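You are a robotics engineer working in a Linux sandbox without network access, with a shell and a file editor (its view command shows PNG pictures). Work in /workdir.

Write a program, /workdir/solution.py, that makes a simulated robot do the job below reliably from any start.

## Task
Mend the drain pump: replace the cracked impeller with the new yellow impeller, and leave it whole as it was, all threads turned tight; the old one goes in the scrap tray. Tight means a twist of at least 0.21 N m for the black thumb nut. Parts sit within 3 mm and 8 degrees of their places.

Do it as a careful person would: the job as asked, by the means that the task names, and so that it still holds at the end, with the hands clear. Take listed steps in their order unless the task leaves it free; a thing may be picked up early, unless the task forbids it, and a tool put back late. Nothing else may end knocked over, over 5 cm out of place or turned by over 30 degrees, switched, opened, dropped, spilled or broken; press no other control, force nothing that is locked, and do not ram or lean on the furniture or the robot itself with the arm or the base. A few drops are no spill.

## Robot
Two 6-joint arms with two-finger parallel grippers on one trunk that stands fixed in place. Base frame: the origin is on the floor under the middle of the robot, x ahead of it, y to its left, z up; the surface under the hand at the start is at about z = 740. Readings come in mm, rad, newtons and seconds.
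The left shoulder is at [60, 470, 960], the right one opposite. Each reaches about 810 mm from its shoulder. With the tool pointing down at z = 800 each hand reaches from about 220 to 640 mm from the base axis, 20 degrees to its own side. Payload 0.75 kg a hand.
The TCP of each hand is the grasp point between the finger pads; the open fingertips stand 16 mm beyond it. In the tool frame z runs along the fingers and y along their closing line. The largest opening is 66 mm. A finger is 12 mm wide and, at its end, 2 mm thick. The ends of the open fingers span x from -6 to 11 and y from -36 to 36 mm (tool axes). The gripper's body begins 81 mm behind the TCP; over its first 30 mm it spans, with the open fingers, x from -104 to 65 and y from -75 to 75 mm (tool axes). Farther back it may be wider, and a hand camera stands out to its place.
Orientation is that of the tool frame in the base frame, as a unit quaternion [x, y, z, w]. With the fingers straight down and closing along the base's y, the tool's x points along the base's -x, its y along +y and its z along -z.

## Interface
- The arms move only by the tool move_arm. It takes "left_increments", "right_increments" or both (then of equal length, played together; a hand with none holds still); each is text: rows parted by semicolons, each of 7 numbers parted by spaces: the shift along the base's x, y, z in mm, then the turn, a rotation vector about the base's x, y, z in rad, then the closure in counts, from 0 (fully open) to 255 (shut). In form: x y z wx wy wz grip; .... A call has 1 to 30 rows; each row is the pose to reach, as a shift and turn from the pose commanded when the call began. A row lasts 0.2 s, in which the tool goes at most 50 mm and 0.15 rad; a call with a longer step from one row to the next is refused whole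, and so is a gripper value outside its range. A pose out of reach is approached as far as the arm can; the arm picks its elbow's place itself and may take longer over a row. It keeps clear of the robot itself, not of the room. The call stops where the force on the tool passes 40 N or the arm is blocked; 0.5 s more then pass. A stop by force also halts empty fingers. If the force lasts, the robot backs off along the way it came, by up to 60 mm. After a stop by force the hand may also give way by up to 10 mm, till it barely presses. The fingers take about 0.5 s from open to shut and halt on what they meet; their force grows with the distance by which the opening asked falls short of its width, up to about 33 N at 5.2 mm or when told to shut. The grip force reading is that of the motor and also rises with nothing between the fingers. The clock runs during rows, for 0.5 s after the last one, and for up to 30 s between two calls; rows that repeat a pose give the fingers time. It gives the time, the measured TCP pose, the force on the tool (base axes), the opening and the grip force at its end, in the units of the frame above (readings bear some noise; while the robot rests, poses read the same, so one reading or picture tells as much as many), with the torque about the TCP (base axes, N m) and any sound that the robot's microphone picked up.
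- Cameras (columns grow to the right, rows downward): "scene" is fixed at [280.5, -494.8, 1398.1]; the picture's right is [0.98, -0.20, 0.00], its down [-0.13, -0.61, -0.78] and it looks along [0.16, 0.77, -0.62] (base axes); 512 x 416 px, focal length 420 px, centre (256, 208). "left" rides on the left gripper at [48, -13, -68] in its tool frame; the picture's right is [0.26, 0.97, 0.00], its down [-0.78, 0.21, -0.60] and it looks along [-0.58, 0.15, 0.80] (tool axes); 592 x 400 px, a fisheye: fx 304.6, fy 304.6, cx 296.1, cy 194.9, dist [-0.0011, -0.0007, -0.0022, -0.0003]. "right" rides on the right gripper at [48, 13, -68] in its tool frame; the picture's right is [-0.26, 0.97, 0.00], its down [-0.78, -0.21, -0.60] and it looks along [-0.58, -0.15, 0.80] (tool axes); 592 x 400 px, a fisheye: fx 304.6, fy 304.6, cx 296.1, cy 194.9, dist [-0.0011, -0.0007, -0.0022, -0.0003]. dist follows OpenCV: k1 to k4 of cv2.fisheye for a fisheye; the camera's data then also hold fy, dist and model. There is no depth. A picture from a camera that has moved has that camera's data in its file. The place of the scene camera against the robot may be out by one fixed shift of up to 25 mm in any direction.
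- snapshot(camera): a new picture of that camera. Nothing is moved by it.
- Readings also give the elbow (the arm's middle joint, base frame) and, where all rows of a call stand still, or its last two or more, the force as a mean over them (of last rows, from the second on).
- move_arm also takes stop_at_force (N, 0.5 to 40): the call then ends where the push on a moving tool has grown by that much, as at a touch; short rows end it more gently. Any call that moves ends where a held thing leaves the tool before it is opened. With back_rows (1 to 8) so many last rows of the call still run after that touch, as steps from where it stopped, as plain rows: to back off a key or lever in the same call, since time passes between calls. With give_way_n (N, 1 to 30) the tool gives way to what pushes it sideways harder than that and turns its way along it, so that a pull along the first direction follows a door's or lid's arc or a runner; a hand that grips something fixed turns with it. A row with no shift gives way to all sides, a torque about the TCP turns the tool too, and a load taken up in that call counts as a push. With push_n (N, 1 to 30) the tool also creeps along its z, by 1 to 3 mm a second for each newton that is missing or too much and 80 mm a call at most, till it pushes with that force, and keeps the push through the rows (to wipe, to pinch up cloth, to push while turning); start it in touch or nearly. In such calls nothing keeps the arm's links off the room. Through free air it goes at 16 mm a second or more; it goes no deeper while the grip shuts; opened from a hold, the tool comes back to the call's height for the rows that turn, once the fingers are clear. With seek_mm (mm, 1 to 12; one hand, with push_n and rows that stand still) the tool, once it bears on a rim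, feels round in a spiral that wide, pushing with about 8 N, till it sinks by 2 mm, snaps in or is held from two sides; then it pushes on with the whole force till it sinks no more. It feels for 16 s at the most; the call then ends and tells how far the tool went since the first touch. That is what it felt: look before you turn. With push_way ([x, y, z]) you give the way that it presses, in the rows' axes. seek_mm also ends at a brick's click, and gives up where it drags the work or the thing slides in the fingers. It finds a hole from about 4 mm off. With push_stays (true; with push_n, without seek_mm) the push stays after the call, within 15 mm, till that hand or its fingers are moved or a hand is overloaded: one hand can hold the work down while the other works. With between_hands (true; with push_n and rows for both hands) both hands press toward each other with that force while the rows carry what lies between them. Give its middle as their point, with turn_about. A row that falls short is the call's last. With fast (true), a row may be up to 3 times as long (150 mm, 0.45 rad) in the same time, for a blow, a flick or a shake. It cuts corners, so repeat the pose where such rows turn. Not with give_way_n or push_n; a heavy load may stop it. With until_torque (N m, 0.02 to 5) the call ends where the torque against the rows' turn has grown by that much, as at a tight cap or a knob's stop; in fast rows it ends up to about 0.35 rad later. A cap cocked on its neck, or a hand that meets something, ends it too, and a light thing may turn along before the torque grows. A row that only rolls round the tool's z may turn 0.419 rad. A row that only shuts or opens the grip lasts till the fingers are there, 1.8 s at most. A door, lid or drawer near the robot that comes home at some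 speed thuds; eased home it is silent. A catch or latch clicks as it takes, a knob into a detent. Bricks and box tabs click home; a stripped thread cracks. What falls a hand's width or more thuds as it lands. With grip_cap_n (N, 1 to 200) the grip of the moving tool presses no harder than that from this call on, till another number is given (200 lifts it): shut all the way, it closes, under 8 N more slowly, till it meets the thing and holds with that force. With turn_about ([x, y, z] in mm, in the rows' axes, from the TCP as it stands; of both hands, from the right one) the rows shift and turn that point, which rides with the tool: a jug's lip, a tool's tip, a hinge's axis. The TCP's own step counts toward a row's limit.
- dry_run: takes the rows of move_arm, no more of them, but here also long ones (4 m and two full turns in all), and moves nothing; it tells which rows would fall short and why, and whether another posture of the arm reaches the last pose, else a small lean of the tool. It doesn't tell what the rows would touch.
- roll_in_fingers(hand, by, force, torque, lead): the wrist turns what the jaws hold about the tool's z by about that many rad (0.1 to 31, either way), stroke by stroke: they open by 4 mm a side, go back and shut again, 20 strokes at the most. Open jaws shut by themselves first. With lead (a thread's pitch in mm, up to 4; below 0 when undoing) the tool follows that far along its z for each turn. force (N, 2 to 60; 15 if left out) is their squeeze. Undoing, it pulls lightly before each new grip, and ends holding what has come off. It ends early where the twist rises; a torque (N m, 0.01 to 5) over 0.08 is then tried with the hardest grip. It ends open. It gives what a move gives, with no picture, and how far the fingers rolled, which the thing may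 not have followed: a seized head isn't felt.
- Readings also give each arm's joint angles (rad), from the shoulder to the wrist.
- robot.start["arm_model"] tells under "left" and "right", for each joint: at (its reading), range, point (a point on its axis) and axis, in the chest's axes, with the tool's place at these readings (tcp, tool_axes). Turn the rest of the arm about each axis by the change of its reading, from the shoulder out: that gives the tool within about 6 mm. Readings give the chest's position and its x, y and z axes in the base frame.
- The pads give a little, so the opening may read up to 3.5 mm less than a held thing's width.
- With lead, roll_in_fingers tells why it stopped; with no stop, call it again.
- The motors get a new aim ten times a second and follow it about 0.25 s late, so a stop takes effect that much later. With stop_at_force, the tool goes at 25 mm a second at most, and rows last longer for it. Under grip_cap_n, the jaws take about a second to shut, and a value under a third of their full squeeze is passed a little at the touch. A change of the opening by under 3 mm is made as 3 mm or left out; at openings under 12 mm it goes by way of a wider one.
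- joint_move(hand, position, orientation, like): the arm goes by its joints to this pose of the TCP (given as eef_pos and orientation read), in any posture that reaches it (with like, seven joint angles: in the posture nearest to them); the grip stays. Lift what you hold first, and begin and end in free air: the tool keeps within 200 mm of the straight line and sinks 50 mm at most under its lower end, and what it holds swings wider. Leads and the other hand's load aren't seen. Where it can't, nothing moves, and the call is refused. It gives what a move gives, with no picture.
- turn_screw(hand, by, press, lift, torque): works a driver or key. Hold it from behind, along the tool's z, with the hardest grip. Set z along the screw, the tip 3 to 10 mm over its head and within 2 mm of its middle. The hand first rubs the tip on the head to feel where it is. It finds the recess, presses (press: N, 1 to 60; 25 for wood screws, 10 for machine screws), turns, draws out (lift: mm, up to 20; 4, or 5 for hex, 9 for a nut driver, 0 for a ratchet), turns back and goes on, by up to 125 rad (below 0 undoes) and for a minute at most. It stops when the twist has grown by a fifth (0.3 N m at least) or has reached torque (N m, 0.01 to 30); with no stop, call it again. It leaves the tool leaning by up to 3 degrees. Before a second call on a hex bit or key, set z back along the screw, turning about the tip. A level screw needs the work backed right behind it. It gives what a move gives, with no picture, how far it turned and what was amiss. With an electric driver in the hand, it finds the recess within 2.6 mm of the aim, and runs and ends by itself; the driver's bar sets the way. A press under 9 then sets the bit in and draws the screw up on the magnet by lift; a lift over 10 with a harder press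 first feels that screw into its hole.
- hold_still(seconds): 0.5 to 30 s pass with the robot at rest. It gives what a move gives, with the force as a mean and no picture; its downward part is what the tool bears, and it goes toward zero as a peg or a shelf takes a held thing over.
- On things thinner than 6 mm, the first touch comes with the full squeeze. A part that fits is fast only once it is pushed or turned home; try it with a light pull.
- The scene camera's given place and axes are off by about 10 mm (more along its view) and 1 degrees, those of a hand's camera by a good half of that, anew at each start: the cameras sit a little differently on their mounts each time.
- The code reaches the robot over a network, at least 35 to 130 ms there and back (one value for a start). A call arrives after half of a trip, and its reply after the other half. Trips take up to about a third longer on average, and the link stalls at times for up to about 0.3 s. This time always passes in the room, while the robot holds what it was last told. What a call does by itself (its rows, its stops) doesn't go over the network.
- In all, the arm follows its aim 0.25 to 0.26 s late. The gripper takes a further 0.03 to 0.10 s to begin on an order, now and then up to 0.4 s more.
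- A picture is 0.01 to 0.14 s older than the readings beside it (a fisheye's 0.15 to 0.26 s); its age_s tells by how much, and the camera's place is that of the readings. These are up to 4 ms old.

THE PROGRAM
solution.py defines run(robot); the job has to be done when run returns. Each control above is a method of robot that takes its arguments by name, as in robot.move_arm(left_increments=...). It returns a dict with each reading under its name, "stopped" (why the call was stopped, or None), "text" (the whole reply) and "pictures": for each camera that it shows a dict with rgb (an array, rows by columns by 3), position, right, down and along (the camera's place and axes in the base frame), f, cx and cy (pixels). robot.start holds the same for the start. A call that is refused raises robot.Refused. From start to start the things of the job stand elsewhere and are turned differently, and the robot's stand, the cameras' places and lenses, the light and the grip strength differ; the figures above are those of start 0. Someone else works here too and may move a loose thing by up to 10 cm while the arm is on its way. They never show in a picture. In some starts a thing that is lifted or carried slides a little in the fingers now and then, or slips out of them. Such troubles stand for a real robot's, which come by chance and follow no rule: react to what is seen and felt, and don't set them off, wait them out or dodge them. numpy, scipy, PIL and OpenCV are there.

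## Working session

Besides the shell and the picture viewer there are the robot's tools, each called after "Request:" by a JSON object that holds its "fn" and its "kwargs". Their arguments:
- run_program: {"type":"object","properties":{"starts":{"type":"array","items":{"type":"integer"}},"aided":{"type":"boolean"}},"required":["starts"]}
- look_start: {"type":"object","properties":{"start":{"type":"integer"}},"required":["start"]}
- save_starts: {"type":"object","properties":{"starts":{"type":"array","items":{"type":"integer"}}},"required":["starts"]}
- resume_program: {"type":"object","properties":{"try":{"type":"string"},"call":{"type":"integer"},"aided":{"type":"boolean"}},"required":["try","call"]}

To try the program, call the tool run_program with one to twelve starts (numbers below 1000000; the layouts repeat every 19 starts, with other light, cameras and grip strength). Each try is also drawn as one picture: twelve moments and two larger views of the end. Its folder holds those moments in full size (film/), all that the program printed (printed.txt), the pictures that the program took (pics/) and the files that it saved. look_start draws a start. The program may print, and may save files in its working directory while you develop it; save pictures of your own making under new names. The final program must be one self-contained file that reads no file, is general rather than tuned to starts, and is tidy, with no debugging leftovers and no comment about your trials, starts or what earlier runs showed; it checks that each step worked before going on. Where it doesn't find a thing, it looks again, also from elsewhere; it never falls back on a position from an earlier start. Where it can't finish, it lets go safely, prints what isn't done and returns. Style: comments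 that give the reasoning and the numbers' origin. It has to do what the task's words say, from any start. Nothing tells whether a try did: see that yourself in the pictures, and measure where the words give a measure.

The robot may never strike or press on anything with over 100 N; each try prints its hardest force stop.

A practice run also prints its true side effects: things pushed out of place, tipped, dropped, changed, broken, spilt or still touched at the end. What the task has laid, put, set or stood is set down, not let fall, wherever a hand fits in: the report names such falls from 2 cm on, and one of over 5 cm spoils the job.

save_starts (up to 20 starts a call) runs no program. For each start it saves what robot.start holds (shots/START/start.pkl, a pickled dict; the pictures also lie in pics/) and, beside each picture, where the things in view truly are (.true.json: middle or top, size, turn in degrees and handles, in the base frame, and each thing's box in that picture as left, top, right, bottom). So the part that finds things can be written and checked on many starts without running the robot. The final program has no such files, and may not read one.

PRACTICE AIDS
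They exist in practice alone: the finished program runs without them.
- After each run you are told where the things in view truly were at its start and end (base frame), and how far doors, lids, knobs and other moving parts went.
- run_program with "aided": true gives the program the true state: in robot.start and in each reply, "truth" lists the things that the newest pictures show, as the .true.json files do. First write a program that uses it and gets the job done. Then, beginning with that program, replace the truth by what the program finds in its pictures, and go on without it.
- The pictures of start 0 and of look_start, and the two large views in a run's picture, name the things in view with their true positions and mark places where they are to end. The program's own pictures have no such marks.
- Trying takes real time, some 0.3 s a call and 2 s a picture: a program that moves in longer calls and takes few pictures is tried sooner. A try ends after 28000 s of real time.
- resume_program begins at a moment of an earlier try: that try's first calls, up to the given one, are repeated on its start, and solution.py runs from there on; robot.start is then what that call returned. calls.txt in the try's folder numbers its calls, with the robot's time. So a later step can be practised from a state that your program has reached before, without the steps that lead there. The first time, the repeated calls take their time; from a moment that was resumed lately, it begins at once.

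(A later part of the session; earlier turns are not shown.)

```bash
cd /workdir/dev && cat src/50_arm.py
```

```text
# ----------------------------------------------------------------------------- the arms

JOINTS = [0, 1, 3, 4, 5, 6]            # the third of the seven readings is a dummy
OPEN = 66.0
MM_PER_RAD = np.array([1, 1, 1, 200, 200, 200.0])      # a turn weighs as it moves the tool, 200 mm from the wrist
# How far a joint's command must lead before the joint follows, and how far the joint sags; at 450 mm of reach.
BAND = np.array([4.5, 13, 8, 2, 1, 4]) / 1000
SAG = np.array([0, -18, -8, 0, 0, 0]) / 1000
STIFFNESS = np.array([195, 195, 195, 45, 45, 20]) * 1000.0      # N mm per rad that a blocked joint lags
MOST_LEAD = np.array([0.05, 0.09, 0.07, 0.05, 0.05, 0.05])      # with more, the robot takes the arm for blocked
TOUCH = 7.0                             # N: friction alone reads up to 5 N going up or down
# The readings' errors act like offsets of the six joints, a shift, and a small rest that is local to a posture.
LASTING_ERROR = [0.02, 0.01, 0.015, 0.045, 0.03, 0.045, 4, 4, 6]
LOCAL_ERROR = [0.5, 0.5, 0.5, 0.002, 0.002, 0.002]
# The left hand camera in tool axes, as the pictures' data give it; the right one is its mirror image.
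MOUNT = pose([48.8, -11.9, -67.4], squared_up([[0.2563, -0.7758, -0.5765], [0.9666, 0.2059, 0.1527], [0.0002, -0.5964, 0.8027]]))


class Trouble(Exception):
    """A step did not go as it should; the text says what was seen or felt."""


class Stopped(Trouble):
    """The robot has cut a move short."""


def counts(opening):
    return int(round(255 * (1 - opening / OPEN)))


class Chain:
    """An arm's kinematics, from robot.start['arm_model']."""

    def __init__(self, model, chest):
        self.zero, self.range = np.array(model['at'])[JOINTS], np.array(model['range'])[JOINTS]
        self.axes = unit(np.array(model['axis'])[JOINTS]) @ chest[:3, :3].T
        self.points = apply(chest, np.array(model['point'])[JOINTS])
        self.tool = chest @ pose(model['tcp'], squared_up(np.array(model['tool_axes']).T))
        self.shoulder = self.points[1]
        self.hand_length = np.linalg.norm(self.tool[:3, 3] - self.points[4])
        upper = self.points[2] - self.shoulder
        self.stretch = np.linalg.norm(upper) + np.linalg.norm(self.points[4] - self.points[2])
        # The upper arm's least elevation, 0.02 rad short of the shoulder joint's end.
        self.lowest = np.arctan2(upper[2], upper @ np.cross(self.axes[1], UP)) - (self.range[1, 1] - self.zero[1]) + 0.02

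    def forward(self, q):
        """The tool's pose and its Jacobian."""
        T, axes, points = np.eye(4), [], []
        for axis, point, angle in zip(self.axes, self.points, q - self.zero):
            axes.append(T[:3, :3] @ axis)
            points.append(apply(T, point))
            R = turn(axis * angle)
            T = T @ pose(point - R @ point, R)
        T = T @ self.tool
        return T, np.vstack([np.cross(axes, T[:3, 3] - np.array(points)).T, np.transpose(axes)])

    def inverse(self, T, q, hold=0.0):
        """Joint angles for pose T, next to q; hold (mm per rad) keeps them near q where T says little."""
        seed = q = np.array(q, float)
        for _ in range(40):
            F, J = self.forward(q)
            J = J * MM_PER_RAD[:, None]
            step = np.linalg.solve(J.T @ J + np.eye(6) * (9 + hold ** 2), J.T @ (gap(T, F) * MM_PER_RAD) + hold ** 2 * (seed - q))
            q = q + step / max(1, np.abs(step).max() / 0.3)
            if np.abs(step).max() < 2e-5:
                break
        return q

    def slack(self, T):
        """How far the wrist stays inside the arm's reach at this tool pose; for a low wrist the elbow has to bend."""
        wrist = T[:3, 3] - self.hand_length * T[:3, 2] - self.shoulder
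        return self.stretch * np.cos(max(0, self.lowest - np.arcsin(unit(wrist)[2]))) - np.linalg.norm(wrist)

    def posture(self, T):
        """Joint angles for pose T with the elbow up and the last joint within half a turn of its middle."""
        q = np.array([0, 0.5, 1.3, 0, 1.35, 0])               # hand down at mid reach
        q[0] = self.zero[0] + self.axes[0, 2] * wrap(bearing(T[:3, 3] - self.shoulder) - bearing(self.points[4] - self.shoulder))
        F, J = self.forward(q)
        q[5] = rotvec(T[:3, :3] @ F[:3, :3].T) @ J[3:, 5]
        q = self.inverse(T, q)
        q[5] = wrap(q[5])
        return q


class Arm:
    """Moves a hand to true poses, making up for the readings' errors and the joints' friction."""

    def __init__(self, robot, side, belief):
        self.robot, self.side, self.belief = robot, side, belief
        start = robot.start
        self.chain = Chain(start['arm_model'][side], pose(start['chest position'], squared_up(np.transpose(start['chest axes']))))
        self.mount = MOUNT if side == 'left' else np.diag([1, -1, 1, 1.0]) @ MOUNT @ np.diag([-1, 1, 1, 1.0])
        self.eye = self.mount                                   # where the camera truly sits
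        self.lasting, self.local = side + ' lasting', side + ' local'
        belief.forget(self.lasting, LASTING_ERROR)
        belief.forget(self.local, LOCAL_ERROR)
        self.grip, self.held, self.sag = 0, None, SAG
        self.take(start)
        self.aim, self.last_seen = self.q, self.read

    def take(self, reply):
        side = self.side
        self.reply = reply
        self.read = pose(reply[side + '_eef_pos'], Rotation.from_quat(reply[side + '_orientation']).as_matrix())
        self.q = self.chain.inverse(self.read, np.array(reply[side + '_joint angles'])[JOINTS], hold=80)
        self.width = reply[side + '_gripper_width']
        self.force = np.array(reply.get(side + '_mean force', reply[side + '_force']))
        self.torque = np.array(reply[side + '_torque'])
        return reply

    def load(self, q):
        """Sag and friction of the two lifting joints grow with the reach."""
        reach = np.linalg.norm((self.chain.forward(q)[0][:3, 3] - self.chain.shoulder)[:2]) / 450
        return np.array([1, reach, reach, 1, 1, 1])

    def easy(self, q):
        """The command that holds the arm at q without pushing."""
        return q + self.sag * self.load(q)

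    def sync(self):
        """Rows count from the commanded pose, which no reading gives. A move by joints sets it to a known one."""
        self.aim = self.easy(self.q)
        T = self.chain.forward(self.aim)[0]
        try:
            self.take(self.robot.joint_move(hand=self.side, position=T[:3, 3].tolist(),
                                            orientation=Rotation.from_matrix(T[:3, :3]).as_quat().tolist(),
                                            like=list(self.reply[self.side + '_joint angles'])))
        except self.robot.Refused:
            self.aim = self.q                                   # as a stop leaves it

    def error_map(self, q):
        """Matrix from the lasting and local errors to the tool's shift and turn in this posture."""
        return np.hstack([self.chain.forward(q)[1], np.eye(6)[:, :3], np.eye(6)])

    def error(self, q):
        return self.error_map(q) @ np.r_[self.belief[self.lasting], self.belief[self.local]]

    @property
    def tool(self):
        """The tool's true pose."""
        return offset(self.read, self.error(self.q))

    def tool_at(self, q):
        return offset(self.chain.forward(q)[0], self.error(q))

    def joints_for(self, T, seed=None):
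        """The joint readings at which the tool is truly at T."""
        q = self.chain.posture(T) if seed is None else seed
        for _ in range(2):
            q = self.chain.inverse(offset(T, -self.error(q)), q)
        return q

    def spare_reach(self, T):
        """By how much a true pose is within reach, beyond 4 mm that keep the elbow bent."""
        return self.chain.slack(pose(-self.belief[self.lasting][6:]) @ T) - 4

    def reaches(self, T):
        """Whether the arm gets to a true pose with every joint short of its ends and the wrist well bent."""
        if self.spare_reach(T) < 2:
            return False
        q = self.joints_for(T)
        spare = np.minimum(q - self.chain.range[:, 0], self.chain.range[:, 1] - q) - [0.1, 0.01, 0.1, 0.1, 0.1, 0.2]
        return spare.min() > 0 and q[4] > 0.25 and np.linalg.norm(gap(self.tool_at(q), T) * MM_PER_RAD) < 1

    def eased(self, T, point=(0, 0, 0)):
        """Pose T, leaned toward the shoulder about this point of the tool as far as the reach needs."""
        pivot = pose(apply(T, point))
        axis = unit(np.cross(T[:3, 3] - self.chain.shoulder, UP))
        for lean in np.arange(0, 0.7, 0.005):
            leaned = pivot @ pose(R=turn(lean * axis)) @ inv(pivot) @ T
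            if self.spare_reach(leaned) >= 0:
                return leaned
        raise Trouble('the place is out of reach')

    def facing(self, p, roll=0.0):
        """The pose at p with the fingers down and the last joint at about this angle."""
        return pose(p, turn((bearing(p - self.chain.shoulder) + roll) * UP) @ DOWN)

    def play(self, aims, grip=None):
        """Commands these joint angles, one row each, in as many calls as they need."""
        grip, aims = self.grip if grip is None else grip, np.array(aims)
        aims[:, 4] = np.minimum(aims[:, 4], self.chain.range[4, 1] - 0.04)     # lifting a leaning hand bends the wrist far
        for k in range(0, len(aims), 30):
            start, rows = self.chain.forward(self.aim)[0], [np.zeros(7)]
            for aim in aims[k:k + 30]:
                row = np.r_[gap(self.chain.forward(aim)[0], start), grip]
                if np.linalg.norm(row[3:6] - rows[-1][3:6]) > 3:   # past half a turn the rotation vector flips over
                    row[3:6] -= 2 * np.pi * unit(row[3:6])
                rows.append(row)
            text = '; '.join('%.2f %.2f %.2f %.5f %.5f %.5f %d' % tuple(row) for row in rows[1:])
            reply = self.take(self.robot.move_arm(**{self.side + '_increments': text}))
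            self.aim, self.grip = aim, grip
            why = reply['stopped'] or ('a pose was out of reach' if 'out of reach' in reply['text'] else None)
            if why:
                self.sync()
            self.check_grip()
            if why:
                raise Stopped(why)

    def check_grip(self):
        if self.held and self.width < 4:
            thing, self.held = self.held, None
            thing.lose(fallen=True)
            raise Trouble('the %s slipped out of the fingers' % thing.name)

    def sweep(self, aims, rest=0, grip=None):
        """Like play, with rows put in where a step would be longer than a row may be."""
        rows = [self.aim]
        for aim in aims:
            step = gap(self.chain.forward(aim)[0], self.chain.forward(rows[-1])[0])
            n = int(np.ceil(max(np.linalg.norm(step[:3]) / 44, np.linalg.norm(step[3:]) / 0.14, abs(aim - rows[-1])[5] / 1.5, 1e-6)))
            rows += list(np.linspace(rows[-1], aim, n + 1)[1:])
        self.play(rows[1:] + rows[-1:] * rest, grip)

    def follow(self, path):
        """Takes the joints along a path through free air, leading each by its friction band in the way that it goes."""
        aims, way, anchor, turned_back = [], np.zeros(6), self.q, self.q
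        lead = np.clip(self.aim - self.easy(self.q), -BAND - 0.008, BAND + 0.008)
        for q in path:
            moving = np.abs(q - anchor) > 0.004
            turned_back = np.where(moving & (np.sign(q - anchor) != way), anchor, turned_back)
            way, anchor = np.where(moving, np.sign(q - anchor), way), np.where(moving, q, anchor)
            aims.append(self.easy(q) + np.where(way, way * BAND * self.load(q), lead))
        self.sweep(aims)
        # A joint that has come a good way rests at the edge of its band; what is left over is sag.
        rest = (self.aim - self.easy(self.q)) / self.load(self.q) - way * BAND
        self.sag = self.sag + np.where(way * (self.q - turned_back) > 0.012, 0.5 * np.clip(rest, -0.012, 0.012), 0)

    def line(self, T, step=36.0, start=None, near=False):
        """Joint path on which the TCP goes straight to T while the joints share out the turn."""
        start = self.q if start is None else start
        goal = self.joints_for(T, start if near else None)
        A, B = self.chain.forward(start)[0], self.chain.forward(goal)[0]
        n = int(np.ceil(max(np.linalg.norm(B[:3, 3] - A[:3, 3]) / step, np.abs(goal - start).max() / 0.125,
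                            np.linalg.norm(gap(B, A)[3:]) / 0.125, 1e-6)))
        path = []
        for t in np.arange(1, n) / n:
            q = start + t * (goal - start)
            between = pose(A[:3, 3] + t * (B[:3, 3] - A[:3, 3]), self.chain.forward(q)[0][:3, :3])
            path.append(self.chain.inverse(between, q) if self.chain.slack(between) > 3 else q)
        return path + [goal]

    def go(self, T, point=(0, 0, 0), step=10.0):
        """A short, slow move."""
        self.follow(self.line(self.eased(T, point), step, near=True))

    def wrist_step(self, T, point, miss):
        """The turn of the last three joints that shifts a point of the tool by miss and brings the yaw to T's."""
        J = self.chain.forward(self.q)[1][:, 3:]
        J = np.vstack([(J[:3] + np.cross(J[3:].T, T[:3, :3] @ point).T)[:2], J[5]])
        return np.r_[0, 0, 0, np.linalg.solve(J, np.r_[miss[:2], gap(T, self.tool)[5]])]

    def settle(self, T, point=(0, 0, 0), within=0.8, height=1.5):
        """Corrects till this point of the tool is in its place; the wrist, with the least friction, does the finest part."""
        T = self.eased(T, point)
        for count in range(12):
            miss, spin = apply(T, point) - apply(self.tool, point), gap(T, self.tool)[3:]
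            ease = 1 + 0.06 * count                             # or it would hunt at the edge of a bound
            posed = abs(miss[2]) < height * ease and np.linalg.norm(spin[:2]) < 0.02 * ease
            if posed and abs(spin[2]) < 0.02 * ease and np.linalg.norm(miss[:2]) < within * ease:
                return
            if posed and np.linalg.norm(miss[:2]) < 2.5:
                step = self.wrist_step(T, point, miss)
            else:
                step = self.joints_for(T, self.q) - self.q
            # The command is added to, so a joint that sticks is soon pulled along.
            way = np.sign(step) * (np.abs(step) > 0.002)
            slack = np.maximum(0.6 * BAND * self.load(self.q) - way * (self.aim - self.easy(self.q)), 0)
            self.sweep([self.aim + 0.8 * step + way * slack], rest=1)
        if np.linalg.norm(apply(T, point) - apply(self.tool, point)) > 2 + 2 * height:
            raise Trouble('the hand does not get to its place')

    def slide(self, distance, limit, point=(0, 0, 0), chunk=6.0):
        """Goes straight up (below zero: down) in steps, against a force of up to limit. True if it got all the way."""
        start, sense, trim, effort = self.tool, np.sign(distance), np.zeros(6), 0.0
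        lead, moving, felt = self.aim - self.easy(self.q), True, 0.0
        for _ in range(60):
            gone = sense * (apply(self.tool, point) - apply(start, point))[2]
            if gone > abs(distance) - 1:
                return True
            if felt > max(TOUCH, limit - 2) and (not moving or limit <= TOUCH) or effort > limit + 12:
                return False
            if felt < TOUCH:
                # In free air a joint that this motion turns is led by its band, and the wrist takes out any drift.
                step = min(chunk, abs(distance) - gone)
                here, q = (self.joints_for(self.eased(raised(start, sense * d), point), self.q) for d in (gone, gone + step))
                miss = apply(start, point) - apply(self.tool, point)
                trim = np.clip(trim + 0.6 * self.wrist_step(start, point, miss) * [0, 0, 0, 1, 1, 0], -0.015, 0.015)
                turned = np.abs(q - here) > 0.0004 * step
                aim = self.easy(q) + np.where(turned, np.sign(q - here) * BAND * self.load(q), lead) + trim
                effort = 0.0 if moving and effort > TOUCH else effort + 1.5 * (not moving)
            else:
                # Against a resistance each joint leads by just what a force along the way takes, so nothing is canted.
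                aim = self.easy(self.q)
                effort = max(effort + 3 * (not moving), min(felt + 4, limit))
            push = np.clip(sense * effort * self.chain.forward(self.q)[1][2] / STIFFNESS, -MOST_LEAD, MOST_LEAD)
            before = self.read[2, 3]
            try:
                self.sweep([(self.aim + aim + push) / 2, aim + push], rest=2)
            except Stopped:
                return False
            moving, felt = sense * (self.read[2, 3] - before) > 0.5, -sense * self.force[2]
        return False

    def relax(self):
        """Takes off any push, slowly enough that the hand does not rebound."""
        self.sweep(np.linspace(self.aim, self.easy(self.q), 5)[1:])

    def jaws(self, opening):
        """Opens or shuts the jaws to this width. The big joints go to the middle of their bands, or a jolt would start them."""
        aim = self.aim + (self.easy(self.q) - self.aim) * [0.7, 0.7, 0.7, 0, 0, 0]
        self.sweep([aim], rest=1, grip=counts(opening))

    def roll(self, angle, lift=0.0):
        """Turns the last joint to this angle; the others only follow a thread's lead."""
        aim = np.r_[self.chain.inverse(raised(self.chain.forward(self.aim)[0], lift), self.aim)[:5], angle]
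        self.play(np.linspace(self.aim, aim, int(abs(angle - self.aim[5]) / 0.4) + 2)[1:])

    def snapshot(self):
        """A picture and the tool's pose as read. The wait lets the picture, up to 0.26 s old, catch up."""
        self.take(self.robot.hold_still(seconds=0.5))
        self.check_grip()
        picture = Picture(self.robot.snapshot(camera=self.side)['pictures'][self.side])
        travel = np.linalg.norm(gap(self.read, self.last_seen) * MM_PER_RAD)
        self.belief.forget(self.local, LOCAL_ERROR, keep=0.9 * np.exp(-travel / 80))
        self.last_seen = self.read
        return picture

    def calibrate(self):
        """Finds where the camera truly sits from the fingers' outlines at three openings."""
        def place(x):
            return inv(pose(x[:3]) @ self.mount @ pose(R=turn(x[3:])))

        views = []
        for opening in (20, 42, OPEN):
            self.jaws(opening)
            picture = self.snapshot()
            views.append(View(picture, fingers(self.width), place))
        mean, root = np.zeros(6), np.diag([5, 5, 5, 0.01, 0.01, 0.01])
        fit = Fit(views, search(views[-1:], mean, root)[0], mean, root, (20, 12, 8, 5, 3, 2, 2))
        if fit.share < 0.75:
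            return False
        self.eye = inv(place(fit.x))
        return True
```

Request:
{"fn": "run_program", "kwargs": {"starts": [43,44,45,46,47,48]}}

```text
start 43: the program ran to its end; ended at 999 s after 696 calls; force stops 0; side effects: none; picture: runs/051_start43/film.png
truly, at the start (base frame, mm): yellow impeller middle [311.0, 147.0, 754.0], turned -126.0 degrees; pump housing middle [506.0, 150.0, 846.0], turned -90.0 degrees; black thumb nut middle [478.0, 204.0, 856.0], turned -90.0 degrees; black thumb nut middle [478.0, 96.0, 856.0], turned -90.0 degrees; drain scrap top [395.0, -93.0, 744.0], turned -87.0 degrees; scrap tray middle [395.0, -93.0, 755.0], turned -87.0 degrees; pump leaflet middle [718.0, -48.0, 873.0], turned -79.0 degrees
truly, at the end (base frame, mm): pump housing middle [507.0, 150.0, 846.0], turned -90.0 degrees; black thumb nut middle [478.0, 204.0, 857.0], turned -26.0 degrees; black thumb nut middle [478.0, 96.0, 857.0], turned 142.0 degrees; cracked impeller middle [396.0, -92.0, 758.0], turned -86.0 degrees; drain scrap top [395.0, -93.0, 744.0], turned -87.0 degrees; scrap tray middle [395.0, -93.0, 755.0], turned -87.0 degrees; pump leaflet middle [718.0, -48.0, 873.0], turned -79.0 degrees
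Trouble: the first thumb nut has slid in the fingers
ok 631 friction 0.11 21:30 26:30 8:53 5:52 8:57 2:49
undo 34 31 33 41 41 40 34 30 27 28 15 16 18 15 14 12 10 7
undo 39 36 27 26 22 20 17 17 15 11 12 9 11 8 8 15 12 11

start 44: the program ran to its end; ended at 904 s after 657 calls; force stops 0; side effects: none; picture: runs/051_start44/film.png
truly, at the start (base frame, mm): yellow impeller middle [405.0, 190.0, 754.0], turned -60.0 degrees; pump housing middle [556.0, 200.0, 846.0], turned -90.0 degrees; black thumb nut middle [528.0, 254.0, 856.0], turned -90.0 degrees; black thumb nut middle [528.0, 146.0, 856.0], turned -90.0 degrees; drain scrap top [594.0, -168.0, 744.0], turned -88.0 degrees; scrap tray middle [594.0, -168.0, 755.0], turned -88.0 degrees
truly, at the end (base frame, mm): pump housing middle [556.0, 200.0, 846.0], turned -90.0 degrees; black thumb nut middle [528.0, 254.0, 857.0], turned -143.0 degrees; black thumb nut middle [528.0, 146.0, 857.0], turned -136.0 degrees; cracked impeller middle [594.0, -168.0, 758.0], turned -136.0 degrees; drain scrap top [595.0, -167.0, 744.0], turned -88.0 degrees; pump leaflet middle [786.0, 100.0, 873.0], turned -84.0 degrees; scrap tray middle [595.0, -167.0, 755.0], turned -88.0 degrees
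ok 595 friction 0.11 21:23 22:32 12:50 6:49 2:52 6:50
undo 37 41 36 31 30 20 24 21 20 17 16 16 10 12 10 13 14 11
undo 38 37 35 32 24 20 18 14 15 11 10 14 10 13 9 12 11 11

start 45: the program ran to its end; ended at 1015 s after 733 calls; force stops 0; side effects: none; picture: runs/051_start45/film.png
truly, at the start (base frame, mm): yellow impeller middle [557.0, -29.0, 754.0], turned 6.0 degrees; pump housing middle [506.0, 200.0, 846.0], turned -90.0 degrees; black thumb nut middle [478.0, 254.0, 856.0], turned -90.0 degrees; black thumb nut middle [478.0, 146.0, 856.0], turned -90.0 degrees; drain scrap top [433.0, -166.0, 744.0], turned -87.0 degrees; scrap tray middle [433.0, -166.0, 755.0], turned -87.0 degrees
truly, at the end (base frame, mm): pump housing middle [507.0, 200.0, 846.0], turned -90.0 degrees; black thumb nut middle [478.0, 254.0, 857.0], turned -141.0 degrees; black thumb nut middle [478.0, 146.0, 857.0], turned -151.0 degrees; cracked impeller middle [433.0, -167.0, 758.0], turned -157.0 degrees; drain scrap top [433.0, -166.0, 744.0], turned -87.0 degrees; pump leaflet middle [759.0, 161.0, 873.0], turned -72.0 degrees; scrap tray middle [433.0, -166.0, 755.0], turned -87.0 degrees
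ok 674 friction 0.13 22:31 23:28 7:55 7:51 7:54 7:54
undo 41 38 24 28 39 47 44 37 34 28 24 23 21 20 18 16 12 14
undo 41 36 35 22 40 43 39 36 33 30 24 22 22 13 15 15 14 17

start 46: the program ran to its end; ended at 910 s after 649 calls; force stops 0; side effects: none; picture: runs/051_start46/film.png
truly, at the start (base frame, mm): yellow impeller middle [292.0, 54.0, 754.0], turned 42.0 degrees; pump housing middle [506.0, 150.0, 846.0], turned -90.0 degrees; black thumb nut middle [478.0, 204.0, 856.0], turned -90.0 degrees; black thumb nut middle [478.0, 96.0, 856.0], turned -90.0 degrees; drain scrap top [494.0, -108.0, 744.0], turned -87.0 degrees; scrap tray middle [494.0, -108.0, 755.0], turned -87.0 degrees
truly, at the end (base frame, mm): pump housing middle [506.0, 150.0, 846.0], turned -90.0 degrees; black thumb nut middle [478.0, 204.0, 857.0], turned -120.0 degrees; black thumb nut middle [478.0, 96.0, 857.0], turned -156.0 degrees; cracked impeller middle [495.0, -106.0, 758.0], turned -139.0 degrees; drain scrap top [494.0, -108.0, 744.0], turned -87.0 degrees; pump leaflet middle [699.0, 53.0, 873.0], turned -84.0 degrees; scrap tray middle [494.0, -108.0, 755.0], turned -87.0 degrees
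ok 590 friction 0.11 22:31 24:24 12:50 8:51 2:52 2:51
undo 39 38 35 35 16 22 16 16 16 11 12 14 10 10 12 11 15 14
undo 28 39 45 38 36 31 28 20 20 21 19 16 16 12 9 13 15 15

start 47: the program ran to its end; ended at 923 s after 662 calls; force stops 0; side effects: none; picture: runs/051_start47/film.png
truly, at the start (base frame, mm): yellow impeller middle [521.0, -39.0, 754.0], turned -153.0 degrees; pump housing middle [506.0, 150.0, 846.0], turned -90.0 degrees; black thumb nut middle [478.0, 204.0, 856.0], turned -90.0 degrees; black thumb nut middle [478.0, 96.0, 856.0], turned -90.0 degrees; cracked impeller middle [490.0, 150.0, 836.0], turned -90.0 degrees; drain scrap top [464.0, -204.0, 744.0], turned -64.0 degrees; scrap tray middle [464.0, -204.0, 755.0], turned -64.0 degrees; pump leaflet middle [751.0, 138.0, 873.0], turned -78.0 degrees
truly, at the end (base frame, mm): yellow impeller middle [490.0, 150.0, 836.0], turned 90.0 degrees; pump housing middle [506.0, 150.0, 846.0], turned -90.0 degrees; black thumb nut middle [478.0, 204.0, 857.0], turned -147.0 degrees; black thumb nut middle [478.0, 96.0, 857.0], turned -130.0 degrees; cracked impeller middle [466.0, -206.0, 758.0], turned -132.0 degrees; drain scrap top [464.0, -204.0, 744.0], turned -64.0 degrees; pump leaflet middle [751.0, 138.0, 873.0], turned -78.0 degrees; scrap tray middle [464.0, -204.0, 755.0], turned -64.0 degrees
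ok 601 friction 0.11 21:30 22:23 9:52 13:48 7:56 2:49
undo 34 12 28 32 47 45 42 36 33 28 28 19 21 16 17 13 10 13
undo 43 38 35 31 24 25 16 18 15 11 8 9 11 15 17 11 12 12

start 48: the program ran to its end; ended at 923 s after 656 calls; force stops 0; side effects: none; picture: runs/051_start48/film.png
truly, at the start (base frame, mm): yellow impeller middle [656.0, 159.0, 754.0], turned -164.0 degrees; pump housing middle [556.0, 200.0, 846.0], turned -90.0 degrees; black thumb nut middle [528.0, 254.0, 856.0], turned -90.0 degrees; black thumb nut middle [528.0, 146.0, 856.0], turned -90.0 degrees; drain scrap top [540.0, -131.0, 744.0], turned -105.0 degrees; scrap tray middle [540.0, -131.0, 755.0], turned -105.0 degrees
truly, at the end (base frame, mm): pump housing middle [556.0, 200.0, 846.0], turned -90.0 degrees; black thumb nut middle [528.0, 254.0, 857.0], turned -124.0 degrees; black thumb nut middle [528.0, 146.0, 857.0], turned -149.0 degrees; cracked impeller middle [542.0, -129.0, 758.0], turned -121.0 degrees; drain scrap top [540.0, -131.0, 744.0], turned -105.0 degrees; pump leaflet middle [821.0, 127.0, 873.0], turned -87.0 degrees; scrap tray middle [540.0, -131.0, 755.0], turned -105.0 degrees
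ok 597 friction 0.11 21:34 20:23 8:51 11:53 6:53 2:56
undo 39 38 34 35 25 23 17 13 11 10 13 11 7 12 10 8 7 11
undo 43 35 30 34 27 20 21 16 15 12 14 10 11 9 9 11 10 8
```

```bash
cd /workdir/dev && cat src/60_world.py
```

```text
# ----------------------------------------------------------------------------- what is where

class Thing:
    """A body whose pose is kept on the bench (on is None), on another thing or in a hand.

    paint is the colour by which it is looked for; it looks the same again after a turn by period.
    A fallen thing need not be upright, nor on the bench itself. Each time it can't be made out, as in
    deep shadow, its lenience grows: so much less of its outline has to match, till it is in a hand.
    """

    def __init__(self, name, solids, belief, paint, period, holds=(None,)):
        self.name, self.solids, self.belief = name, solids, belief
        self.paint, self.period, self.holds, self.hold = paint, period, holds, holds[0]
        self.on, self.base, self.seated, self.fallen, self.last_place = None, None, False, False, None
        self.lenience = 0.0
        self.points = np.vstack([s.points for s in solids])
        self.middle = np.average([s.middle for s in solids], axis=0, weights=[s.volume for s in solids])
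        self.size = np.ptp(self.points, axis=0)

    def put(self, on, base, sigma, fallen=False):
        self.on, self.base, self.seated, self.fallen = on, base, False, fallen
        self.belief.forget(self.name, sigma)

    def lose(self, fallen=False):
        self.last_place = self.place
        self.on, self.base, self.seated, self.fallen = None, None, False, self.fallen or fallen

    def missed(self):
        self.lenience = min(0.3, self.lenience + 0.1)

    def doubt(self, shift, spin):
        self.belief.loosen(self.name, [shift / 2] * 3 + [spin] * 3 if self.fallen else standing(shift, spin))

    @property
    def known(self):
        return self.base is not None

    @property
    def local(self):
        return self.base @ nudge(self.belief[self.name])

    @property
    def pose(self):
        frame = np.eye(4) if self.on is None else self.on.tool if isinstance(self.on, Arm) else self.on.pose
        return frame @ self.local

    @property
    def body(self):
        return moved(self.solids, self.pose)

    @property
    def place(self):
        """Where its middle is, or was when last known."""
        return apply(self.pose, self.middle) if self.known else self.last_place

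    @property
    def xy(self):
        return self.place[:2]


def standing(shift, spin):
    """Spread of a pose that is unsure on the bench but upright."""
    return [shift, shift, 0.2, 0.002, 0.002, spin]


# A picture with the way from the base's frame to its camera's, the solids in and before it, and a thing's stray colour.
Shot = namedtuple('Shot', 'picture to_camera others blind stray')


class World:
    def __init__(self, robot):
        self.robot, self.belief = robot, Belief()
        self.left, self.right = Arm(robot, 'left', self.belief), Arm(robot, 'right', self.belief)
        self.pump = Thing('pump', PUMP, self.belief, 'wood', 2 * np.pi)
        self.housing = Thing('pump housing', HOUSING, self.belief, 'white', 2 * np.pi, HOUSING_HOLDS)
        self.nuts = [Thing(name + ' thumb nut', NUT, self.belief, 'black', 0, NUT_HOLDS) for name in ('first', 'second')]
        self.old = Thing('cracked impeller', impeller('brown'), self.belief, 'wood', np.pi / 2, IMPELLER_HOLDS)
        self.new = Thing('yellow impeller', impeller('yellow'), self.belief, 'yellow', np.pi / 2, IMPELLER_HOLDS)
        self.tray = Thing('scrap tray', TRAY, self.belief, 'red', np.pi)
        self.leaflet, self.foot, self.beside = [], np.zeros((0, 2)), np.zeros((0, 2))
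        self.things = [self.pump, self.housing, *self.nuts, self.old, self.new, self.tray]
        self.seat(self.housing, pose(FLANGE_Z * UP))
        self.seat(self.old, pose(IMPELLER_Z * UP))
        for nut, stud in zip(self.nuts, STUDS):
            self.seat(nut, pose([*stud, NUT_Z]))

    def seat(self, part, place):
        part.put(self.pump, place, [0.1] * 3 + [0.001] * 3)
        part.seated, part.hold = True, part.holds[0]

    def placed(self, but=()):
        """The things whose poses are known."""
        return [t for t in self.things if t.known and t not in but and (t.on is not self.pump or self.pump.known)]

    def obstacles(self, but=()):
        return STAND + self.leaflet + [s for t in self.placed(but) if not isinstance(t.on, Arm) for s in t.body]

    def view(self, arm, picture, thing):
        """The thing, with what is seated on it, in a hand's picture; and the unknowns on which that depends."""
        group = [t for t in self.things if t is thing or (t.on is thing and t.seated)]
        body = [s for t in group for s in (t.solids if t is thing else moved(t.solids, t.local))]
        to_camera = inv(arm.tool @ arm.eye)
        rest = self.placed(but=group)
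        others = moved(STAND + [s for t in rest if t.on is not arm for s in t.body], to_camera)
        blind = moved(fingers(arm.width), inv(arm.eye))
        blind += [s for t in rest if t.on is arm for s in moved(t.body, to_camera)]
        if thing.on is arm:
            names = [thing.name]

            def place(x):
                return inv(arm.eye) @ thing.base @ nudge(x)
        else:
            stack = [thing] if thing.on is None else [thing.on, thing]
            names = [arm.lasting, arm.local] + [t.name for t in stack]
            error_map, read = arm.error_map(arm.q), picture.given @ inv(arm.mount)

            def place(x):
                T = inv(offset(read, error_map @ x[:15]) @ arm.eye)
                for t, part in zip(stack, x[15:].reshape(-1, 6)):
                    T = T @ t.base @ nudge(part)
                return T
        return View(picture, body, place, others, blind), *self.belief.part(names)

    def measure(self, arm, picture, thing, wide=False, least=15, share=0.6, calm=np.inf):
        """Fits a thing to a hand's picture and, if it matches, corrects the belief.

        A match has at least so many outline points, and lies at most calm deviations from what was believed.
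        """
        view, i, mean, root = self.view(arm, picture, thing)
        if len(view.outline(mean)[0]) < least:
            return None
        start = search([view], mean, root)[0] if wide else mean
        fit = Fit([view], start, mean, root, (8, 5, 3, 2, 2) if wide else (6, 4, 3, 2, 2))
        if fit.share < share - thing.lenience or fit.count < least or fit.surprise > calm:
            return None if wide else self.measure(arm, picture, thing, True, least, share, calm)
        self.belief.absorb(i, fit)
        return fit

    def look(self, arm):
        """Takes a picture, and checks by it the thing in the hand and, against the fixed pump, the hand's pose."""
        picture, thing = arm.snapshot(), arm.held
        if thing:
            # One picture tells a tilt poorly from a shift, so a slide is tried without a tilt first.
            for sigma in ([0.3, 0.1, 0.4, 0.002, 0.003, 0.005], [2, 0.3, 3, 0.005, 0.01, 0.2], [2, 2, 2, 0.12, 0.12, 0.1]):
                self.belief.loosen(thing.name, sigma)
                thing.fallen = not self.measure(arm, picture, thing, share=0.75, calm=3.5)
                if not thing.fallen:
                    break
        if self.pump.known:
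            self.measure(arm, picture, self.pump, least=40)
        return picture

    def unexplained(self, arm, picture, but=()):
        """Mask of the pixels that neither the fingers nor the things with known poses cover."""
        known = moved(STAND + [s for t in self.placed(but) for s in t.body], inv(arm.tool @ arm.eye))
        return ~picture.covered(known + moved(fingers(arm.width + 2), inv(arm.eye)))

    def shot(self, arm, picture, thing):
        """A thing's colour is stray where neither a finger, the leaflet nor something of a like colour accounts for it."""
        to_camera = inv(arm.tool @ arm.eye)
        others, blind = moved(self.obstacles(but=[thing]), to_camera), moved(fingers(arm.width + 2), inv(arm.eye))
        hidden = picture.covered(others + blind, lambda s: ALIKE.get(s.paint, s.paint) in (thing.paint, 'finger', 'print'))
        return Shot(picture, to_camera, others, blind, picture.painted(thing.paint) & ~hidden)

    @staticmethod
    def ground(arm, picture, uv, height=0.0):
        """Where these pixels' rays meet a plane at this height over the bench."""
        camera = arm.tool @ arm.eye
        rays = picture.rays(uv) @ camera[:3, :3].T
        return camera[:3, 3] + rays * (BENCH_Z + height - camera[2, 3]) / np.minimum(rays[..., 2:], -1e-3)

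    def patches(self, arm, picture, thing):
        """Places of the patches of a thing's colour that are about its size and have bench around them."""
        size, free = thing.size, self.unexplained(arm, picture, but=[thing])
        mask = self.shot(arm, picture, thing).stray if thing.fallen else picture.painted(thing.paint) & free
        mask = cv2.morphologyEx(mask.astype(np.uint8), cv2.MORPH_OPEN, np.ones((3, 3)))
        mask = cv2.morphologyEx(mask, cv2.MORPH_CLOSE, np.ones((3 + int(size.max() / 8),) * 2))
        count, labels, stats, middles = cv2.connectedComponentsWithStats(mask)
        bench, found = picture.painted('bench'), []
        for k in range(1, count):
            p = self.ground(arm, picture, middles[k], size[2] / 3)
            scale = np.linalg.norm(p - (arm.tool @ arm.eye)[:3, 3]) / picture.f[0]
            filled = stats[k, cv2.CC_STAT_AREA] * scale ** 2 / (size[0] * size[1])
            if 0.15 < filled < 3 and 180 < p[0] < 800 and abs(p[1]) < 750:
                distance = cv2.distanceTransform((labels != k).astype(np.uint8), cv2.DIST_L2, 3)
                around = bench[(distance > 3) & (distance < 4 + 8 / scale) & free]
                share = around.mean() if around.size else 0.4 * thing.fallen        # it may have fallen on the pump
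                if share > 0.35:                                # unlike the pictures on the leaflet
                    found.append((abs(np.log(filled)) - share, p))
        return [p for _, p in sorted(found, key=lambda f: f[0])[:3]]

    def find(self, arm, picture, thing):
        """Looks for a thing that stands anywhere on the bench in this picture, turned any way."""
        thing.lose()
        size, tries, fits = thing.size.max(), [], []
        for p in self.patches(arm, picture, thing):
            for yaw in np.linspace(0, thing.period, max(4, round(thing.period / 0.8)) if thing.period else 1, endpoint=False):
                thing.put(None, upright([*p[:2], BENCH_Z], yaw) @ pose(thing.middle * [-1, -1, 0]), standing(0.2 * size, 0.25))
                view, _, mean, root = self.view(arm, picture, thing)
                x, cost = search([view], mean, root, rounds=5, count=100)
                tries.append((cost, thing.base, x))
        for cost, base, x in sorted(tries, key=lambda t: t[0])[:4]:
            thing.put(None, base, standing(0.2 * size, 0.25))
            view, i, mean, root = self.view(arm, picture, thing)
            fit = Fit([view], x, mean, root, (8, 5, 3, 2, 2))
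            if fit.share > 0.7 - thing.lenience / 2 and fit.count >= 15:
                fits.append((fit.share - 0.02 * fit.surprise, base, fit))
        thing.base = None
        if fits:
            _, base, fit = max(fits, key=lambda f: f[0])
            thing.put(None, base, standing(0.2 * size, 0.25))
            self.belief.absorb(i, fit)
        return bool(fits)

    def refind(self, arm, picture, thing):
        """Looks for a loose thing where it was and, if it stands, failing that anywhere in the picture."""
        if thing.known:
            thing.doubt(4, 0.1)
            # A wrongly turned part matches in part; a nut can't be, and much of it merges with its shadow.
            if self.measure(arm, picture, thing, share=0.8 if thing.period else 0.6):
                return True
        thing.lose()
        return not thing.fallen and self.find(arm, picture, thing)

    @staticmethod
    def crossing(shots, thing, guess):
        """The point within 60 mm of a guess, at any height, on which the stray colour of most pictures lies."""
        grid = np.mgrid[-60:61:4, -60:61:4, 5:150:4].reshape(3, 31, -1).transpose(1, 2, 0) + [*guess[:2], BENCH_Z]
        votes = 0
        for s in shots:
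            blur = 0.3 * thing.size.mean() * s.picture.f[0] / np.linalg.norm(apply(s.to_camera, guess))
            density = cv2.GaussianBlur(s.stray.astype(np.float32), (0, 0), blur)
            votes = votes + np.sqrt(sample(density, s.picture.project(apply(s.to_camera, grid))))
        return grid.reshape(-1, 3)[votes.argmax()], votes.max() / len(shots)

    def identify(self, shots, thing, guess):
        """Finds the pose of a fallen thing near a guess from several pictures, by trying every attitude."""
        p, vote = self.crossing(shots, thing, guess)
        if vote < 0.25:
            return False

        def place(x):
            return pose(p + x[:3], turn(x[3:6]) @ R) @ pose(-thing.middle)

        # The unknowns are the pose's shift and turn from the attitude R, and a small shift of each camera.
        views = [View(s.picture, thing.solids, lambda x, s=s, k=k: pose(x[6 + 3 * k:][:3]) @ s.to_camera @ place(x),
                      s.others, s.blind) for k, s in enumerate(shots)]
        root = np.diag([0.1 * thing.size.mean()] * 3 + [0.2] * 3 + [0.8] * 3 * len(shots))
        rough, fine, fits = [], [], []
        for R in attitudes(thing.period):
            rough.append((*search(views, np.zeros(len(root)), root[:, :3], 1, 10, 200), R))
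        for x, _, R in sorted(rough, key=lambda t: t[1])[:20]:
            fine.append((*search(views, x, root[:, :6], 6, 60, 400), R))
        for x, _, R in sorted(fine, key=lambda t: t[1])[:8]:
            fit = Fit(views, x, x, root, (6, 4, 3, 2, 2))
            cost = np.mean([view.mismatch(view.patch(fit.x, 700), [fit.x], 1) for view in views])
            # It neither sinks into the bench nor floats.
            body = moved(thing.solids, place(fit.x))
            unsupported = abs(min(lowest(body) - BENCH_Z, max(0, clearance(body, self.obstacles(but=[thing]), 10))))
            if fit.share > 0.75 - thing.lenience / 2 and fit.count > 40 and unsupported < 8:
                fits.append((fit.share - cost - 0.02 * unsupported, place(fit.x)))
        if fits:
            T = max(fits, key=lambda f: f[0])[1]
            if tilt_of(T) < 0.15 and abs(T[2, 3] - BENCH_Z) < 3.5:
                thing.put(None, upright([*T[:2, 3], BENCH_Z], yaw_of(T)), standing(1, 0.03))
            else:
                thing.put(None, T, [0.7] * 3 + [0.02] * 3, fallen=True)
        return bool(fits)

    def trace_leaflet(self, arm, picture):
        """Finds the line on which the leaflet's white sheet meets the bench, and where it ends."""
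        free = self.unexplained(arm, picture)
        sheet = cv2.morphologyEx((picture.painted('white') & free).astype(np.uint8), cv2.MORPH_OPEN, np.ones((5, 5)))
        _, labels, stats, _ = cv2.connectedComponentsWithStats(sheet)
        sheet = (stats[:, cv2.CC_STAT_AREA] > 2000)[labels] & (labels > 0)
        bench = picture.painted('bench') & free
        # The picture's top is toward the robot.
        v, u = np.nonzero(sheet[5:] & ~sheet[4:-1] & bench[:-5])
        points = self.ground(arm, picture, np.column_stack([u, v + 4.5]))[:, :2]
        self.foot = np.vstack([self.foot, points[(points[:, 0] < 1000) & (np.abs(points[:, 1]) < 650)]])
        best, line = 40, None
        for yaw in np.arange(-0.7, 0.7, 0.02) if len(self.foot) else ():
            x, y = (self.foot @ turn(yaw * UP)[:2, :2]).T
            for front in np.arange(400, 900, 4.0):
                on_line = np.abs(x - front) < 6
                if on_line.sum() > best:
                    best, line = on_line.sum(), upright(BENCH_Z * UP, yaw) @ pose([front, 0, 0])
                    low, high = np.percentile(y[on_line], [3, 97])
        if line is None:
            return
        # The sheet is 430 mm wide. What has not been seen of it may lie to either side, up to where bench shows instead.
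        probes = apply(line, [(15, y, 25) for y in np.arange(-700, 700, 4)])
        uv = picture.project(apply(inv(arm.tool @ arm.eye), probes))
        bare = sample(cv2.erode(bench.astype(np.uint8), np.ones((7, 7))), uv[None]).ravel() * picture.inside(uv, 5) > 0
        self.beside = np.vstack([self.beside, probes[bare, :2]])
        y = self.beside @ line[:2, 1]
        self.leaflet = moved(leaflet(y[y < low].max(initial=min(low, high - 430)), y[y > high].min(initial=max(high, low + 430))), line)
```

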